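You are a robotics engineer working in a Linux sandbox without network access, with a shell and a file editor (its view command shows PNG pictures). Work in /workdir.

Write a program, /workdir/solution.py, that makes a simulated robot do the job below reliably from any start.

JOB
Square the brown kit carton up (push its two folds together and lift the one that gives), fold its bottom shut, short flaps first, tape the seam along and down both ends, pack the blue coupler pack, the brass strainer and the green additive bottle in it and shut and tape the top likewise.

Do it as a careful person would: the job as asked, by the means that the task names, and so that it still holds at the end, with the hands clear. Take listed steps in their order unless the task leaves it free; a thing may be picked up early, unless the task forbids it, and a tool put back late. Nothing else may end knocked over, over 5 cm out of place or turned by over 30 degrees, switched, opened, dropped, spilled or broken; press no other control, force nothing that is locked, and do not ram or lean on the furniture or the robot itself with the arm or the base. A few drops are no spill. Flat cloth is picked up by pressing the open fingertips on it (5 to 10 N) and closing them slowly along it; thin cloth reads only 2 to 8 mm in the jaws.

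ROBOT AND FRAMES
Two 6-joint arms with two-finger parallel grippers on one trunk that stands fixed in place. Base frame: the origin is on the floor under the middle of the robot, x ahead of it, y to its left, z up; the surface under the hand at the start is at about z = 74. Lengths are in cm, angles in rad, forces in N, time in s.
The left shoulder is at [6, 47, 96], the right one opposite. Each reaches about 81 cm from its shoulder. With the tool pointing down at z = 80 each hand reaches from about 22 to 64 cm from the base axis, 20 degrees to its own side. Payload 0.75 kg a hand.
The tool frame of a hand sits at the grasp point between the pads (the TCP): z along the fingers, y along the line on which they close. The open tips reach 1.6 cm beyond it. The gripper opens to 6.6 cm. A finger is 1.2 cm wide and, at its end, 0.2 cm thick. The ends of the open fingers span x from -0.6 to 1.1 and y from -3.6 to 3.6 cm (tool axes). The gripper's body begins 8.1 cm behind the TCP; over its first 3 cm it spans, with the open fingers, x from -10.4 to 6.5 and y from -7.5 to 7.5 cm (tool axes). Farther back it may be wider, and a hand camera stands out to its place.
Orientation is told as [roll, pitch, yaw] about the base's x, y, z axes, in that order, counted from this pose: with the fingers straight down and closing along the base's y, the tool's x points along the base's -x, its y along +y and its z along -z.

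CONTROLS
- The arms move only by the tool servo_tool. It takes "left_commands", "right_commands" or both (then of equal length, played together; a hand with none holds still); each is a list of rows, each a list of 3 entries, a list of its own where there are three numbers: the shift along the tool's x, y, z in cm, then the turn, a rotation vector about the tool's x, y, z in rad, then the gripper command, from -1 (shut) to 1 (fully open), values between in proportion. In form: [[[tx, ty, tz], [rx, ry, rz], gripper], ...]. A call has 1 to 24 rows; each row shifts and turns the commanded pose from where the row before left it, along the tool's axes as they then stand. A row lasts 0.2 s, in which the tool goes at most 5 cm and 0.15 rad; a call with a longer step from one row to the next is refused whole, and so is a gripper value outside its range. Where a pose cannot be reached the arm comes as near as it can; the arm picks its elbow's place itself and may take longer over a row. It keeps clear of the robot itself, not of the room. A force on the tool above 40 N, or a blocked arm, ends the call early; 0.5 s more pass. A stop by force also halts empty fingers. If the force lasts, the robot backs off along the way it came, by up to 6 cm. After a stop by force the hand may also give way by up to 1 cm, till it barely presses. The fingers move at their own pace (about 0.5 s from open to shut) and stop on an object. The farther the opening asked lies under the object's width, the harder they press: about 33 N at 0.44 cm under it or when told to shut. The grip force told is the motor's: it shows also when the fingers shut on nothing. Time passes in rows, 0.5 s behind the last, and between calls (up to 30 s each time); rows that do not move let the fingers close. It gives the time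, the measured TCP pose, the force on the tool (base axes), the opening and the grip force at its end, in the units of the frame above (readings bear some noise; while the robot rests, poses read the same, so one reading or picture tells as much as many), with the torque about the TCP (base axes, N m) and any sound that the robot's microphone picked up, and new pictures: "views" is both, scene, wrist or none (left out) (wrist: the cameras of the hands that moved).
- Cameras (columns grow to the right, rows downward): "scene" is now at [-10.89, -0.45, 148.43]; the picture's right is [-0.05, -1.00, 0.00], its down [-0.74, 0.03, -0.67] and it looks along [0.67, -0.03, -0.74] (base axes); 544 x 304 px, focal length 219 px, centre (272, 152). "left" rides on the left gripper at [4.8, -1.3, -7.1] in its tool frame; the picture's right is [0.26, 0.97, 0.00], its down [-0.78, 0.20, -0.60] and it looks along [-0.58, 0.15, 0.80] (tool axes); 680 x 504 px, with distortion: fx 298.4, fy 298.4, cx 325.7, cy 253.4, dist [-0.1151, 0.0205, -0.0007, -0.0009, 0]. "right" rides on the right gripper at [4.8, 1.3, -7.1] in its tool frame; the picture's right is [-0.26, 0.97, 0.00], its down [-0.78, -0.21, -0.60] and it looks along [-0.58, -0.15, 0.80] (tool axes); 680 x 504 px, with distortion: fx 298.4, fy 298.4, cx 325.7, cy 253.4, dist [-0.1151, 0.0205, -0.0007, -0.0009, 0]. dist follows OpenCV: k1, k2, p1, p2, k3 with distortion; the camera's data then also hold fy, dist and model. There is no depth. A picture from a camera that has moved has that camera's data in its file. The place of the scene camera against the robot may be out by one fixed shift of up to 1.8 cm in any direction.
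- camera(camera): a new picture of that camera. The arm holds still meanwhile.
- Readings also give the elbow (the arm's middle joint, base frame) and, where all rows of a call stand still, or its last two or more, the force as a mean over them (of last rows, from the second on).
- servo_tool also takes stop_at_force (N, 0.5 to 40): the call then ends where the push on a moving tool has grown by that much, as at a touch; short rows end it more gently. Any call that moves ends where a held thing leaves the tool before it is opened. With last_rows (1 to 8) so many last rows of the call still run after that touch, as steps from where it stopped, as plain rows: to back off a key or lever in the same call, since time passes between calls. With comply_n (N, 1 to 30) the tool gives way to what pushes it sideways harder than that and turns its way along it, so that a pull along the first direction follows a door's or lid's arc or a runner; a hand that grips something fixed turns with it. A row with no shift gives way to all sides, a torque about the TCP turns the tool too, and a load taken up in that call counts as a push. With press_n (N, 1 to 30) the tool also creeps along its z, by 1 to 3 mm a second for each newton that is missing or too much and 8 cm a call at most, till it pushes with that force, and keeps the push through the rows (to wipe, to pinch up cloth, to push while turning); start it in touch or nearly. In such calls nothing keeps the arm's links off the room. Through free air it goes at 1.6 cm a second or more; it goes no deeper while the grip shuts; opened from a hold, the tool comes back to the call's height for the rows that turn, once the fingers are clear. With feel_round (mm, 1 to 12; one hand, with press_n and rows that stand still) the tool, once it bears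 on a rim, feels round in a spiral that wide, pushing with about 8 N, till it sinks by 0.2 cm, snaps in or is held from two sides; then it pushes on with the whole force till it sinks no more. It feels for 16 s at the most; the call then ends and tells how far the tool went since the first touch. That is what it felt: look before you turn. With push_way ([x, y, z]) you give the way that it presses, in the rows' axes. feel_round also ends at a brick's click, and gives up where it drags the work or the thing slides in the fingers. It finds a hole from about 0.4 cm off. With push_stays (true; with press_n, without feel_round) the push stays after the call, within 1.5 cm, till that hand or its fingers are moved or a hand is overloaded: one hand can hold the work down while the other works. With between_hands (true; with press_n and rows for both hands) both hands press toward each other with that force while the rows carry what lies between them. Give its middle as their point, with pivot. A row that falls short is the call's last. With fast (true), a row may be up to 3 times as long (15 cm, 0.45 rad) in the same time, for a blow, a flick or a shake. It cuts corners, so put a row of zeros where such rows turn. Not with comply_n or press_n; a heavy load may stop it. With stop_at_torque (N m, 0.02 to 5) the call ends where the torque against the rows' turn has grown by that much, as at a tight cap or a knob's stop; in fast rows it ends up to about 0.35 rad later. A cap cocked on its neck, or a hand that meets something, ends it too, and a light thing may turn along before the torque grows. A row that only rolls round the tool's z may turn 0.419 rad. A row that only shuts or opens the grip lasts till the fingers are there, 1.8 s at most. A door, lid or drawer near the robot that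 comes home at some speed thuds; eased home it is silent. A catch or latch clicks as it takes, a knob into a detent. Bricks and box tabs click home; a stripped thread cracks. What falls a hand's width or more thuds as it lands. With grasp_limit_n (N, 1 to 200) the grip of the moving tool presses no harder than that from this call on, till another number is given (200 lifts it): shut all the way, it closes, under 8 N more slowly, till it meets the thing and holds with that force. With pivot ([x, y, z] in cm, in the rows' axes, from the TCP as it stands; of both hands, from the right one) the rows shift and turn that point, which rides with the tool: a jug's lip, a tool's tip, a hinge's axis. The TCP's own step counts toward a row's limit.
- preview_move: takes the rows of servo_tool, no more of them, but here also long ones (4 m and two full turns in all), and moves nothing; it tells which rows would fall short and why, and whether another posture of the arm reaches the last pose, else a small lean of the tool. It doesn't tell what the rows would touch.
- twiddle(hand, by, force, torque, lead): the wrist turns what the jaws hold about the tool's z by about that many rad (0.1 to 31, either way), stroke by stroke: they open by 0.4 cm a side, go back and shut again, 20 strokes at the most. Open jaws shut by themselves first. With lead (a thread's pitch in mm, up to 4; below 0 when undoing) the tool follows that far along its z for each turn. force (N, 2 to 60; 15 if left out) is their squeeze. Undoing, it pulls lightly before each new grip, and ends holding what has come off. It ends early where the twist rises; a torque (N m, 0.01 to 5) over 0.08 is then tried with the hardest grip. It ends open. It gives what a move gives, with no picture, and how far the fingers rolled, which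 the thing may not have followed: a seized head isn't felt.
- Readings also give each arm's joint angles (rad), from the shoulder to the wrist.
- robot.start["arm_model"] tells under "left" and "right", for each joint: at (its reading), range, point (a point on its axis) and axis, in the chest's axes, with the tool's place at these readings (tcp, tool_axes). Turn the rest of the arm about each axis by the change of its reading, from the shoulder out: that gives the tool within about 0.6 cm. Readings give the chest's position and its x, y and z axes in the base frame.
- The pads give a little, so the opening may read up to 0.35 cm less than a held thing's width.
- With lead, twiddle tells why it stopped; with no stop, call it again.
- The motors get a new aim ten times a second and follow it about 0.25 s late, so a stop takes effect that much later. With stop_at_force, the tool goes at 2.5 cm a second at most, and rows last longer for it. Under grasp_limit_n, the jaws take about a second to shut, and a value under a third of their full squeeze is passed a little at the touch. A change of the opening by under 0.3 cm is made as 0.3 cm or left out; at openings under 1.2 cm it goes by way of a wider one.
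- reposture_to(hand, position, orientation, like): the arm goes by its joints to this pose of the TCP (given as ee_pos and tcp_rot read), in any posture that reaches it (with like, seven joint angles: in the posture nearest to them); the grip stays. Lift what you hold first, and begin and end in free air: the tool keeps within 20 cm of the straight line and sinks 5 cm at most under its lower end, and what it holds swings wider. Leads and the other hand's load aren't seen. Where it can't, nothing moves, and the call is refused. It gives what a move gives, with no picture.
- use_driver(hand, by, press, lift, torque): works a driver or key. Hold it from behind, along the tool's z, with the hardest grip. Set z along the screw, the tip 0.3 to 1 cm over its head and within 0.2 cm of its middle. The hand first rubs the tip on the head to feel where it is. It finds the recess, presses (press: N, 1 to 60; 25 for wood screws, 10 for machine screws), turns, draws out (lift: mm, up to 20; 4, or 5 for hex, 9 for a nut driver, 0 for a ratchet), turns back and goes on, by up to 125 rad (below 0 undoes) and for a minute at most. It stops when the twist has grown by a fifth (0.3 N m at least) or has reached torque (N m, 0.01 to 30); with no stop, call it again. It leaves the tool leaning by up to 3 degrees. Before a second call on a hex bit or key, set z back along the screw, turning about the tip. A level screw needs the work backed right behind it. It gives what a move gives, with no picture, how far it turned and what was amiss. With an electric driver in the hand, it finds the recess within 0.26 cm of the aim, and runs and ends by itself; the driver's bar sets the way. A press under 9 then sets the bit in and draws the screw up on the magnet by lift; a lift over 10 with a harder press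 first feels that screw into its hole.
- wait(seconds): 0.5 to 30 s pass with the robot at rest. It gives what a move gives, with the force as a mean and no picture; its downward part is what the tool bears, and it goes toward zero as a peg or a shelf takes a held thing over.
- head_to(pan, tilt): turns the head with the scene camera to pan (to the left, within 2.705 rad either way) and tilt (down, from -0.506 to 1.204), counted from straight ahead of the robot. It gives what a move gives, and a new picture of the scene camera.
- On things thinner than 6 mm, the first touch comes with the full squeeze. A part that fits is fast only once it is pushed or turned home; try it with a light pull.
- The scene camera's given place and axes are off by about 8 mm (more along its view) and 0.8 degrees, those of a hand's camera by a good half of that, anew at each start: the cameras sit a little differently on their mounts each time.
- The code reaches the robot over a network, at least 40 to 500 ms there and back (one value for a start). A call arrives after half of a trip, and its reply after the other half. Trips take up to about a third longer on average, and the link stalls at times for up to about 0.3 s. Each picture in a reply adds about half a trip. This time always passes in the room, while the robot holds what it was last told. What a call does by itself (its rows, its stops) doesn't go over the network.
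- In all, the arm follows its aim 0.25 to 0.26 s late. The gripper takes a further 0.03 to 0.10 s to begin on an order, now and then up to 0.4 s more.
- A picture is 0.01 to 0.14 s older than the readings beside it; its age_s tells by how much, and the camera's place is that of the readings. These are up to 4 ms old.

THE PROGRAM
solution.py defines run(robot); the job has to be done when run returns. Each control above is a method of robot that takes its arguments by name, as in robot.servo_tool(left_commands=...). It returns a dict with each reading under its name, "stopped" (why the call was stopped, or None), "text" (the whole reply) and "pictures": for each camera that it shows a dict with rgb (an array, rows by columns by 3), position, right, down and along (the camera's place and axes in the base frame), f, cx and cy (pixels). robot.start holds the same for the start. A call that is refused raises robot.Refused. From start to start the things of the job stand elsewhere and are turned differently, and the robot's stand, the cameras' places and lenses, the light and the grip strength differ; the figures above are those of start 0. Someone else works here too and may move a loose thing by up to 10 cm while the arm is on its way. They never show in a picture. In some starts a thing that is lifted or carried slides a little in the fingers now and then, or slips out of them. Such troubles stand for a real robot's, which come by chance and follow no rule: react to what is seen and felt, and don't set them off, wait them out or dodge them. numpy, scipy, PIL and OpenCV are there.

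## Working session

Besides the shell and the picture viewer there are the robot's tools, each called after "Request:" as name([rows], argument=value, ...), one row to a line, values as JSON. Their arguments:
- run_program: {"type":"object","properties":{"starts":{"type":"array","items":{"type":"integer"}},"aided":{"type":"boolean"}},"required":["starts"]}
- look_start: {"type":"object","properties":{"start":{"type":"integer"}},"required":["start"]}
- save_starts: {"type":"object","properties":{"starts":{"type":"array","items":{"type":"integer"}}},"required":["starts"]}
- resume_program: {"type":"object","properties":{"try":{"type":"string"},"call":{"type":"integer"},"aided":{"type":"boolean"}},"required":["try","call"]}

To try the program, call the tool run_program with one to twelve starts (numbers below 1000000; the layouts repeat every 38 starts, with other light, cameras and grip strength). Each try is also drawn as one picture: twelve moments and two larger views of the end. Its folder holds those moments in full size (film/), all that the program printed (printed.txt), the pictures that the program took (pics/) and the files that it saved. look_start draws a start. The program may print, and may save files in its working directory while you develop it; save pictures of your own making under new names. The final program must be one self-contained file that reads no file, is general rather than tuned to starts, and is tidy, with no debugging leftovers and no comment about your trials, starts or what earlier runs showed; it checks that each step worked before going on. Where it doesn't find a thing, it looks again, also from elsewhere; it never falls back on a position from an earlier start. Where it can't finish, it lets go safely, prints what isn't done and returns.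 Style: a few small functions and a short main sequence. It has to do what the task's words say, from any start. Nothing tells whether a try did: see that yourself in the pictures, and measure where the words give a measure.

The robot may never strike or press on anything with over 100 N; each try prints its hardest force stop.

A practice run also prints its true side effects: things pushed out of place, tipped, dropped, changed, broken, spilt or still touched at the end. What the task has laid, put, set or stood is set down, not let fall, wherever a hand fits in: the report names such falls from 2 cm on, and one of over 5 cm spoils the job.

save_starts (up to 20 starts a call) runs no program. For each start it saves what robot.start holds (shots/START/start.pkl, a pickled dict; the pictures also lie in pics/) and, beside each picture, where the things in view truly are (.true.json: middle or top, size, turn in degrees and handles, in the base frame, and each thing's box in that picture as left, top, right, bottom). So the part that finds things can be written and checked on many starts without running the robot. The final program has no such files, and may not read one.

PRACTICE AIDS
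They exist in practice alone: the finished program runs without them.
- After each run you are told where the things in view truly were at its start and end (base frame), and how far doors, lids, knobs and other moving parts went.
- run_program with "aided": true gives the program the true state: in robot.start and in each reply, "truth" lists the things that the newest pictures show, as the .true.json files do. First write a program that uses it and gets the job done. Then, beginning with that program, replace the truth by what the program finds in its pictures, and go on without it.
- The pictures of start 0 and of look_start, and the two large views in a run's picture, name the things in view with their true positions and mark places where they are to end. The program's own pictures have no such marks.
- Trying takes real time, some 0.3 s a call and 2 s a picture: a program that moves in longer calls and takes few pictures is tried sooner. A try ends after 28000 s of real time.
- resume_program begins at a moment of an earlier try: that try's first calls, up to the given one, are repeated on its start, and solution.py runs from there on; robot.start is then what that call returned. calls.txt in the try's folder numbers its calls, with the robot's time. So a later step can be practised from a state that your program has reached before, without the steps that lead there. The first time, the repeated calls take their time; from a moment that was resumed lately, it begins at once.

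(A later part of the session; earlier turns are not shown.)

```bash
cd /workdir && sed -n 420,900p solution.py
```

```text
            shift, spin = shift / max(1, np.linalg.norm(shift) / 4.95), spin / max(1, np.linalg.norm(spin) / 0.149)
            self.goal[hand], self.aim[hand] = q, self.aim[hand] @ nudge(np.r_[shift, spin])
            rows.append([shift.tolist(), spin.tolist(), float(self.grip[hand])])
        return rows

    def attempt(self, left=None, right=None, speed=18.0, views='none', rest=0, push=None, **options):
        """Move one or both hands through their stops. False if the robot stopped on the way."""
        stops = {h: s if isinstance(s, list) else [s] for h, s in (('left', left), ('right', right)) if s is not None}
        paths = {h: np.vstack([p] + [p[-1]] * rest) for h, p in self.plan(stops, speed).items()}
        count = len(next(iter(paths.values())))
        share = np.minimum(np.arange(1, count + 1) / (count - rest), 1)[:, None]
        pushes = {h: self.push[h] * (1 - share) + (push or self.push).get(h, self.push[h]) * share for h in stops}
        self.heard = ''
        for k in range(0, count, 24):
            commands = {h + '_commands': self.rows(h, p[k:k + 24], pushes[h][k:k + 24]) for h, p in paths.items()}
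            self.reply = self.robot.servo_tool(views=views if k + 24 >= count else 'none', **commands, **options)
            self.heard += self.reply.get('heard', '')
            if self.reply['stopped'] or any('out of reach' in key for key in self.reply):
                self.anchor(*SIDE)
                return False
        return True

    def move(self, tries=1, **motion):
        if not any(self.attempt(**motion) for _ in range(tries)):
            raise Stuck('an arm was stopped on its way')

    def floor(self, points):
        """The height under which a travelling hand might meet something."""
        x = points[:, 0]
        height = np.maximum(np.where(x < 22, 13.0, 9.5), np.minimum(1.6 * (x - 58), 30) * (np.abs(points[:, 1] + 20) < 38))
        if self.tall is not None:
            U, extent = self.tall
            height = np.maximum(height, (extent[2] + 1.5) * (np.abs(carry(inv(U), points))[:, :2] < extent[:2] + 5).all(1))
        return TABLE + height

    def clear_path(self, hand, end):
        """Joint vectors to the end: over everything on the table, and off the other arm's side."""
        def hull(q):
            return carry(true_pose(hand, q, self.cal[hand]), self.hull[hand])
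        path = np.linspace(self.goal[hand], end, 13)
        inmost = min(4, *((SIDE[hand] * hull(q)[:, 1]).min() - 1 for q in path[[0, -1]]))
        lift = np.zeros(len(path))
        for k, q in enumerate(path):
            while (SIDE[hand] * hull(q)[:, 1]).min() < inmost:
                q[0] -= 0.02
            while lift[k] < 1 and (lambda p: (p[:, 2] < self.floor(p)).any())(hull(q - lift[k] * np.eye(6)[1])):
                lift[k] += 0.02
        path[:, 1] -= np.minimum(np.maximum.accumulate(lift), np.maximum.accumulate(lift[::-1])[::-1])
        return [*path, end]

    def travel(self, speed=22.0, views='none', **ways):
        """Take hands through free air to joint vectors, or to the first frames of the ways that they are to follow."""
        ends = {h: self.posture(h, w) if isinstance(w, list) else w for h, w in ways.items()}
        self.move(speed=speed, views=views, rest=int(views != 'none'), **{h: self.clear_path(h, q) for h, q in ends.items()})
        for h, q in ends.items():
            if np.abs(self.joints(h) - q).max() > 1.5:
                raise Stuck('the %s wrist took another posture' % h)

    def posture(self, hand, way):
        """The joint vector at the first frame from which the whole way is followed best."""
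        def cost(q):
            path = [q]
            for T in way[1:]:
                path.extend(self.track(hand, path[-1], T))
            pinched = np.maximum(0.12 - np.minimum(path - LOW, HIGH - path), 0).max(0).sum()
            return 200 * pinched + np.abs(q - self.goal[hand]).sum() + np.abs(q[3:]).sum() / 2
        options = [self.solve(hand, way[0], q) for q in postures(hand, way[0]) or [self.goal[hand]]]
        return min(options, key=cost)

    def trim(self, *hands, within=0.15):
        """Work off what friction and load have left of the last move."""
        for _ in range(3):
            off = [h for h in hands if within < np.linalg.norm((self.pose(h) - self.target(h))[:3, 3]) < 1.5]
            if not off:
                break
            for h in off:
                error = self.goal[h] - self.joints(h)
                pull = np.where(error * self.lead[h] < 0, np.sign(error) * FRICTION * 0.8, self.lead[h] + error)
                self.lead[h] = np.where(np.abs(error) > 0.0015, pull, self.lead[h])
            self.move(rest=1, **{h: self.goal[h] for h in off})

    def relax(self, *hands):
        """Stop pressing: aim at where the hands are."""
        for h in hands:
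            self.goal[h], self.lead[h], self.push[h] = self.joints(h), np.zeros(6), np.zeros(3)

    def jaws(self, force=200, **openings):
        """Set the openings in cm and wait for the fingers."""
        self.grip.update({h: w / 3.3 - 1 for h, w in openings.items()})
        return self.attempt(rest=3, grasp_limit_n=force, **{h: self.goal[h] for h in openings})

    def width(self, hand):
        return self.reply[hand + '_grip_width']


def tips(p, along, camera):
    """Tool frame with the fingertips at p, pointing along one direction, the camera toward another."""
    return tool(p, along, np.cross(along, camera)) @ frame(-TIP)


def eased(hand, T, reach=58.5, point=TIP):
    """The tool frame leant about its fingertips, or another point, toward the shoulder till the arm reaches it."""
    shoulder, pivot = SHOULDER[hand], carry(T, point)
    for _ in range(120):
        wrist = carry(T, -HAND * Z)
        if np.linalg.norm(wrist - shoulder) < reach:
            break
        T = frame(pivot, turn(unit(np.cross(pivot - wrist, pivot - shoulder)), 0.01)) @ frame(-pivot) @ T
    return T


def gaze(hand, eye, target, roll):
    """Tool frame that puts the hand's camera at eye, with the target seen just clear of the fingers."""
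    camera = np.array([4.8, -1.3 * SIDE[hand], -7.1])
    line = tool(camera, [-0.2, 0.05 * SIDE[hand], 1], Y)
    return tool(eye, np.subtract(target, eye), Y) @ frame(0, turn(Z, roll)) @ inv(line)


# ---------------------------------------------------------------- the loose things

COMPASS = np.array([np.cos(np.arange(24) * np.pi / 12), np.sin(np.arange(24) * np.pi / 12)])
ANY_YAW = np.arange(12) * np.pi / 6


def block(xs, ys, zs):
    return np.array(list(itertools.product(xs, ys, zs)), float)


def rod(a, b, radius, sides=6):
    """Corners of a prism from a to b."""
    R = tool(0, np.subtract(b, a), Z + 1e-3 * Y)[:3, :3]
    ring = np.array([radius * R @ turn(Z, 2 * np.pi * k / sides)[:, 0] for k in range(sides)])
    return np.vstack([ring + a, ring + b])


@dataclass(eq=False)
class Thing:
    """A loose thing: its tints (ranges of hue and vividness), half size, coloured parts, ways to rest,
    and grips (point, axis, width)."""
    name: str
    tints: list
    half: tuple
    parts: list
    rests: list = (np.eye(3),)
    grips: list = ()


Sighting = namedtuple('Sighting', 'misfit frame seen sure')
PACK = Thing('blue coupler pack', [(200, 240, 0.2, 1), (180, 270, 0.04, 1)], (4.5, 2.4, 1.7),
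             [block((-4.5, 4.5), (-2.4, 2.4), (-1.7, 1.7))],
             [np.eye(3), turn(X, QUARTER), turn(Y, QUARTER)], [(0.6 * Z, Y, 4.8), (0 * Z, Z, 3.4)])
STRAINER = Thing('brass strainer', [(39, 54, 0.15, 1), (42, 58, 0.12, 1)], (2.6, 2.35, 1.2),
                 [np.vstack([rod([-2.6, -1, 0], [2.6, -1, 0], 1.27), rod([1.0, 1.3, 0], [1.3, 1.8, 0], 0.87)])],
                 [np.eye(3), turn(X, np.pi)], [(-0.8 * Y, X, 5.2), ([-1.8, -1, 0], Y, 2.7)])
BOTTLE = Thing('green additive bottle', [(105, 165, 0.07, 1)], (2.5, 1.6, 3.9),
               [np.vstack([block((-2.5, 2.5), (-0.85, 0.85), (-3.5, 1.8)), block((-1.8, 1.8), (-1.55, 1.55), (-3.5, 1.8))])],
               [np.eye(3), turn(X, QUARTER), turn(Y, QUARTER)], [(0.4 * Z, Y, 3.2), (0.4 * Z, X, 5.0)])
GUN = Thing('tape gun', [(-14, 14, 0.25, 1)], (15.35, 6.25, 2.9),
            [rod([3.3, 0.85, 2.4], [3.3, 0.85, 2.45], 3.63, 24), block((-15.35, -2.7), (-2.67, -0.63), (-2.0, 1.2))])
SHEET = Thing('flat carton', [(26, 42, 0.14, 0.4)], (18.5, 13.1, 0.45), [block((-11, 26), (-13.1, 13.1), (-0.45, 0.45))])
KIT = (PACK, STRAINER, BOTTLE)


def contours(view, low, high, dull, gaudy):
    mask = ((view.hue - low) % 360 < high - low) & (view.vivid > dull)
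    mask = cv2.morphologyEx(mask.astype(np.uint8), cv2.MORPH_CLOSE, np.ones((3, 3)))
    mask &= cv2.dilate(view.vivid, np.ones((5, 5))) < gaudy
    return cv2.findContours(mask, cv2.RETR_LIST, cv2.CHAIN_APPROX_NONE)[0]


def patches(view, thing):
    """For each patch of a thing's colour: how far it reaches each way, and where nothing cuts it off."""
    cover = cv2.erode(((view.bright < 0.33) & (view.vivid < 0.12)).astype(np.uint8), np.ones((3, 3)))
    cover = cv2.dilate(cover, np.ones((11, 11)), borderType=cv2.BORDER_CONSTANT, borderValue=1)
    found = []
    for line in (line for tint in thing.tints for line in contours(view, *tint)):
        if cv2.contourArea(line, True) < -12:
            far = line[(line[:, 0] @ COMPASS).argmax(0), 0]
            found.append([(far * COMPASS.T).sum(1) + 0.5, 1 - cover[far[:, 1], far[:, 0]]])
    return np.reshape(found, (-1, 2, 24))


def reaches(view, thing, T):
    return np.array([(view.pixels(carry(T, p)) @ COMPASS).max(0) for p in thing.parts])


def fit_thing(view, found, thing, T, spread):
    """Move a thing's frame till its parts fill the nearest patches."""
    def residual(x):
        return reaches(view, thing, T @ nudge(x)) + x[6] - seen
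    x = prior = np.zeros(7)
    scale = view.focal[0] / np.linalg.norm(T[:3, 3] - view.pose[:3, 3])
    seen, sure = found[np.abs(reaches(view, thing, T)[:, None] - found[:, 0]).sum(2).argmin(1)].transpose(1, 0, 2)
    for noise in (1.0, 0.3, 0.1):
        x = settle(lambda x: (residual(x) * sure).ravel(), x, prior, np.r_[spread, 1] + 1e-6, noise * scale, 2, 20 * noise)
    off = residual(x) / scale
    return Sighting(np.minimum(np.where(sure, np.abs(off), np.maximum(-off, 0.35)), 2).mean(), T @ nudge(x), seen, sure)


def resting(thing, R):
    """A thing's frame, turned by R, over the point that it rests on."""
    return frame(np.abs(R[2]) @ thing.half * Z, R)


def find_thing(view, thing, yaws=ANY_YAW, level=TABLE, boards=None, last=None):
    """The best sighting of a thing on the free part of the table that the boards would not hide, or None.
    In doubt the thing rests as it did last, and near that place."""
    found, sightings = patches(view, thing), []
    for (reach, _), R in itertools.product(found, thing.rests):
        rest = resting(thing, R)
        part = carry(rest, thing.parts[0])
        middle = view.on_level(COMPASS @ reach / 12, level + part[:, 2].mean())[0]
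        size = reach.mean() / (view.pixels(part - part.mean(0) + middle) @ COMPASS).max(0).mean()
        hidden = boards and first_hit(view.pose[:3, 3], middle[None], boards[0], boards[1] + 0.5)[0] < 1
        far = 80 if thing is GUN else np.clip(66 + middle[1] / 3, 66, 76)
        if 0.55 < size < 1.5 and 18 < middle[0] < far and abs(middle[1]) < 85 and not hidden:
            before = frame(middle) if last is None else last
            doubt = 0.05 * (R[2] @ before[2, :3] < 0.8) + 0.05 * (np.linalg.norm(middle - before[:3, 3]) > 13)
            for yaw in yaws:
                start = frame(middle, turn(Z, yaw)) @ frame(-part.mean(0)) @ rest
                s = fit_thing(view, found, thing, start, np.r_[9 - 9 * np.abs(R[2]), np.abs(R[2])])
                sightings.append(s._replace(misfit=s.misfit + doubt))
    return min((s for s in sightings if s.misfit < 0.4), key=lambda s: s.misfit, default=None)


def in_place(view, thing, T):
    """Whether a close view shows a thing's colour at T, and the thing nowhere else."""
    seen = find_thing(view, thing, last=T)
    if seen and seen.misfit < 0.25:
        return np.linalg.norm((seen.frame - T)[:2, 3]) < 2
    return (view.pixels(carry(T, thing.parts[0].mean(0))) @ COMPASS < patches(view, thing)[:, 0] + 10).all(1).any()


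# ---------------------------------------------------------------- finding the carton

def tube(x):
    """The carton on its long wall: x, y, yaw and the angle of its end walls."""
    return carton(lying(*x), x[3])


def upended(x):
    """The carton standing on its open top flaps: x, y, yaw and the four flaps that are up."""
    return carton(on_table(*x[:3]) @ frame(13.15 * Z), QUARTER + SKEW, top=x[3:])


def upright(x):
    """The carton standing on its shut bottom: x, y, yaw and the four flaps that are up."""
    return carton(on_table(*x[:3]) @ frame(5.7 * Z), QUARTER - SKEW, bottom=SHUT, top=x[3:])


FLAT, SKEW = 0.035, 0.04
OPEN, SHUT, SPREAD = np.zeros(4), np.full(4, QUARTER), np.array([0, -0.85, 0, -0.85])
FOLDS = [OPEN, SHUT * [1, 0, 1, 0], SHUT * [1, 0.5, 1, 0.5], SHUT]
FORMS = {tube: [[FLAT], [0.4], [0.9], [1.4]], upended: FOLDS, upright: FOLDS + [SPREAD, SPREAD + FOLDS[1]]}


def seek(view, shape, x, span):
    """Shift and turn the carton to where its outline best parts brown from the rest."""
    brown = np.clip((view.brown - 0.04) / 0.08, 0, 1) * (view.bright > 0.2)
    clear = (1 - brown) * np.where(view.bright > 0.42, 1, 0.5)
    shifts, best = block(*[np.arange(-span, span + 1)] * 2, [0]), (0, x)
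    for swing in np.linspace(-0.8, 0.8, 21):
        model = shape(x + swing * np.eye(len(x))[2])
        index, local, _, normal = outline(view, *model, 2.0)
        pixel = view.pixels(scatter(model[0][index], local) + shifts[:, None])
        score = np.nan_to_num(sample(brown, pixel - 3 * normal) * sample(clear, pixel + 3 * normal)).mean(1)
        score -= 0.004 * np.linalg.norm(shifts, axis=1) + 0.1 * abs(swing)
        if score.max() > best[0]:
            best = score.max(), x + np.r_[shifts[score.argmax(), :2], swing, np.zeros(len(x) - 3)]
    return best[1]


def locate(view, shape, guess, bend, span=13):
    """The share of the carton's outline that a scene view bears out, and its measures, from a guess at them."""
    x = prior = seek(view, shape, np.array(guess, float), span)
    spread = np.r_[2, 2, 0.15, np.full(len(x) - 3, bend)]
    for reach in (9, 6, 4, 3, 3):
        matches = match(view, shape(x), reach)
        x = settle(lambda x: misfit(view, shape(x)[0], matches), x, prior, spread, reach / 4, 2, 0.5)
    _, _, pixel, normal = outline(view, *shape(x))
    inside, outside = pixel - 3 * normal, pixel + 3 * normal
    shown = np.count_nonzero((sample(view.bright, outside) > 0.45) & (sample(view.bright, inside) > 0.35))
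    close = np.count_nonzero(np.abs(misfit(view, shape(x)[0], matches)) < 1.5)
    return close / max(45, shown), x


# ---------------------------------------------------------------- calibration

FINGERTIPS = np.array([[0.8, -3.3, 1.6], [0.8, 3.3, 1.6]])
ARM_SPREAD = np.r_[[0.4] * 3, [0.008] * 3, 0.02, 0.015, 0.015, 0.05, 0.03, 0.04, 0.001]
SURVEY = {'left': [((25, 13, 113), 0.7), ((49, 20, 105), 1.8), ((37, 38, 100), -0.7),
                   ((49, 40, 113), -0.7), ((34, 18, 113), -1.4)],
          'right': [((49, -42, 104), -1.9), ((26, -21, 106), -0.5), ((25, -27, 105), 1.2),
                    ((33, -50, 102), 2.1), ((51, -43, 104), 0.9)]}


def fingertips(views):
    """Pixels of the open fingers' corners: the fingers are what stays dark in all of a hand's views."""
    view = views[0]
    dark = cv2.morphologyEx((np.max([v.bright for v in views], axis=0) < 0.55).astype(np.uint8), cv2.MORPH_OPEN, np.ones((3, 3)))
    pixels, corners = np.argwhere(dark)[:, ::-1], []
    for guess, way in zip(view.pixels(carry(view.tool, FINGERTIPS)), ([0.7, -1], [-0.7, -1])):
        near = np.vstack([pixels[np.linalg.norm(pixels - guess, axis=1) < 55], guess - np.multiply(way, 55)])
        corners.append(near[np.argsort(near @ way)[-3:]].mean(0) + np.multiply(way, 0.9))
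    return np.array(corners)


def find_flat(view):
    """Place of the flat carton in a scene view."""
    share, measures = max((locate(view, tube, [41, y, -QUARTER, FLAT], 0.01) for y in (-22, 0)), key=lambda fit: fit[0])
    if share < 0.45:
        raise Stuck('the flat carton is not to be seen')
    return measures[:3]


def landmarks(views, flat):
    """The flat carton and the loose things, each with its rough place and the sightings that agree with it."""
    for thing in (SHEET, PACK, STRAINER, GUN):
        seen = [(v, s) for v in views for s in [find_thing(v, thing, flat[2:] if thing is SHEET else ANY_YAW)] if s]
        places = [flat] if thing is SHEET else [place_of(s.frame) for _, s in seen]
        if places:
            place = min(places, key=lambda p: np.minimum(np.linalg.norm((places - p) * [1, 1, 5], axis=1), 10).sum())
            yield thing, place, [(v, s) for v, s in seen if np.linalg.norm(s.frame[:2, 3] - place[:2]) < 12]


def adjust(views, flat):
    """Fit joint offsets and camera mounts to the fingertips, the loose things and the flat carton's edges."""
    scene, marks = views[-1], list(landmarks(views, flat))
    hands = [[v for v in views if v.name == h] for h in SIDE]
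    corners = [fingertips(own) for own in hands]

    def unpack(x):
        cal = {'scene': x[:6], 'left': x[6:19], 'right': x[19:32]}
        for view in views:
            view.correct(cal)
        return cal, x[32:].reshape(-1, 3)

    def residual(x):
        places = unpack(x)[1]
        parts = [np.repeat(own[0].pixels(carry(own[0].tool, FINGERTIPS)) - c, 40) / 2 for own, c in zip(hands, corners)]
        for (thing, _, seen), place in list(zip(marks, places))[bool(matches):]:
            parts += [((reaches(v, thing, on_table(*place)) - s.seen) * s.sure).ravel() * 0.7 for v, s in seen]
        frames = carton(lying(*places[0], FLAT), FLAT)[0]
        return np.concatenate(parts + [misfit(v, frames, m) for v, m in zip(views, matches)])

    x = prior = np.r_[np.zeros(32), np.ravel([place for _, place, _ in marks])]
    spread, matches = np.r_[[1.5] * 3, [0.015] * 3, ARM_SPREAD, ARM_SPREAD, [5, 5, 0.3] * len(marks)], []
    for noise in (12, 5, 2):
        x = settle(residual, x, prior, spread, noise, 2, 0.1 * noise)
    for reach in (20, 15, 12, 10, 10, 8, 6, 4, 4):
        model = carton(lying(*unpack(x)[1][0], FLAT), FLAT)
        matches = [match(v, model, 3 if v is scene else reach) for v in views]
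        x = settle(residual, x, prior, spread, reach / 7, 2)
    cal, places = unpack(x)
    frames = carton(lying(*places[0], FLAT), FLAT)[0]
    close = {v: np.count_nonzero(np.abs(misfit(v, frames, m)) < 1.5) for v, m in zip(views, matches)}
    return cal if all(sum(close[v] > 35 for v in own) >= 4 for own in hands) else None


def calibrate(rig):
    """Look at the table from several postures to learn where the hands and cameras truly are."""
    rig.anchor(*SIDE)
    rig.travel(left=REST, right=REST)
    rig.reply = rig.robot.head_to(pan=-0.1, tilt=0.76)
    flat = find_flat(rig.views()[0])
    for aside in (0, 3, -3, 6):
        middle, views = np.r_[np.clip(flat[:2] + [aside, -7.5], [31, -41], [54, -10]), TABLE], []
        for k in range(5):
            stops = {h: postures(h, gaze(h, SURVEY[h][k][0], middle, SURVEY[h][k][1]))[0] for h in SIDE}
            rig.move(views='wrist', rest=1, speed=22, **stops)
            views += rig.views()
        views.append(rig.look('scene'))
        before, flat = flat, find_flat(views[-1])
        cal = np.abs(flat - before).max() < 1.5 and adjust(views, flat)
        if cal:
            rig.cal = cal
            return
    raise Stuck('the views of the flat carton do not agree')


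# ---------------------------------------------------------------- picking and placing

PLATE = (frame([0, 0, 80]), (19, 60, 5))
LOOKOUTS = [('left', (30, 28, 110), (45, 22)), ('left', (34, 10, 112), (48, 0)), ('left', (40, 16, 110), (26, 8)),
            ('right', (30, -48, 110), (44, -52))]


def search(rig, thing):
    """Frame of a thing on the table, from the scene camera or else from a hand's."""
    seen = best_sighting(rig, [rig.look('scene')], thing)
    for hand, eye, aim in LOOKOUTS:
        if not seen:
            rig.travel(views='both', **{'left': REST, 'right': REST, hand: [gaze(hand, eye, (*aim, TABLE), 0)]})
            seen = best_sighting(rig, rig.views(), thing)
    if not seen:
        raise Stuck('the %s is not to be seen' % thing.name)
    return seen.frame


def best_sighting(rig, views, thing):
    boards = rig.shape and rig.shape(rig.carton)
    sightings = (find_thing(view, thing, boards=boards, last=rig.kit.get(thing)) for view in views)
    return min(filter(None, sightings), key=lambda s: s.misfit, default=None)


def hand_points(opening):
    """Points all over the hand, in its tool frame."""
    taper = [(z, min((1.6 - z) / 5.6, 1)) for z in np.arange(1.6, -8, -0.8)]
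    half = np.vstack([block((-0.25 - 2.45 * k, 0.8 + 1.9 * k), [opening / 2 + 0.2 + 2.1 * k], [z]) for z, k in taper] + [
        block((-1.6, 1.6), np.arange(0.5, 7.6), (-8, -9.9)), block(np.arange(2.4, 6.5), [2.2], (-7.2, -9.2)),
        block(np.arange(-11, -2), [2.2], (-9.8, -13.6)), block((-2.5, 2.5), [2.5], np.arange(-21, -10))])
    return np.vstack([half, half * [1, -1, 1]])


def thing_points(thing):
    return block(*[np.linspace(-h, h, 5) for h in thing.half])


def room(points, boxes):
    """The least distance of the points from the boxes."""
    frames, halves = (np.array(v) for v in zip(*boxes))
    return (np.abs((points - frames[:, None, :3, 3]) @ frames[:, :3, :3]) - halves[:, None]).max(2).min()


def squeeze(points, boxes):
    """A cost that grows as the points near the boxes."""
    return 3 * np.exp(-2 * room(points, boxes))


def grasps(thing, T):
    """Ways to take a thing that lies at T, the plainest first: awkwardness, tool frame and width."""
    found = []
    for point, axis, width in thing.grips:
        closing = T[:3, :3] @ axis
        if abs(closing[2]) < 0.1:
            for side, pitch, roll in itertools.product((-1, 1), np.linspace(-0.64, 0.64, 9), np.linspace(-0.24, 0.24, 5)):
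                G = tool(carry(T, point), -Z, side * closing) @ frame(0, turn(X, roll) @ turn(Y, pitch)) @ frame(0.75 * Z - TIP)
                lift = max(TABLE + 0.45 - carry(G, HULL)[:, 2].min(), 0)
                if lift < 0.7:
                    found.append((0.1 * np.linalg.norm(point) + 4 * abs(roll) + 0.6 * pitch ** 2, frame(lift * Z) @ G, width))
    return sorted(found, key=lambda g: g[0])


def effort(way, points, boxes):
    """The cost of a way to the left hand, and the turn of its wrist at the start."""
    joints = np.array([(postures('left', T) or [HIGH])[0] for T in way])
    if (joints[:, 2:] < [0.55, -2, 0.2, -2.8]).any() or (joints[:, 2:] > [3, 2, 2, 2.8]).any():
        return np.inf, 0
    return squeeze(np.vstack([carry(T, points) for T in way]), boxes), joints[0] @ [1, 0, 0, -1, 0, -1]


def plan_transfer(thing, T, spots, boxes, near):
    """The best tool frames to take a thing at T and to set it on one of the spots, and its width; or None."""
    rest = resting(thing, max(thing.rests, key=lambda R: R[2] @ T[2, :3]))
    places = [(worse + squeeze(carry(spot @ rest, thing_points(thing)), boxes), spot @ rest) for worse, spot in spots]
    best = 9, None
    for awkward, G, width in grasps(thing, T):
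        taking, wrist = effort([G, G @ frame(-9 * Z)], hand_points(6.6), boxes)
        taking += awkward + 0.2 * max(carry(G, HULL)[:, 0].max() - max(58, T[0, 3] + 3), 0) * (T[1, 3] < 30)
        taking += 0.04 * np.linalg.norm((G - near)[:3, :3])
        for worse, P in places:
            if taking + worse < best[0]:
                down = P @ inv(T) @ G
                setting, turned = effort([down] + [eased('left', frame(h * Z) @ down) for h in (5, 11)],
                                         hand_points(min(width + 1.2, 6.6)), boxes)
                cost = taking + worse + setting + 0.05 * abs(turned - wrist)
                if cost < best[0] and abs(turned - wrist) < 2.6:
                    best = cost, (G, down, width)
    return best[1]


def drag(rig, starts, shift):
    """Press the open fingertips of one or both hands on a thing and slide it over the table."""
    def over(T, height):
        return {h: eased(h, frame(height * Z) @ T @ start) for h, start in starts.items()}
    still = np.eye(4)
    rig.grip.update(dict.fromkeys(starts, 1))
    rig.travel(**{h: [over(still, 8)[h], over(still, 0)[h], over(shift, 0)[h]] for h in starts})
    rig.move(speed=10, **over(still, 0.6))
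    rig.move(speed=1.5, push=dict.fromkeys(starts, -9 * Z), **over(still, 0))
    rig.move(speed=7, rest=1, **over(shift, 0))
```

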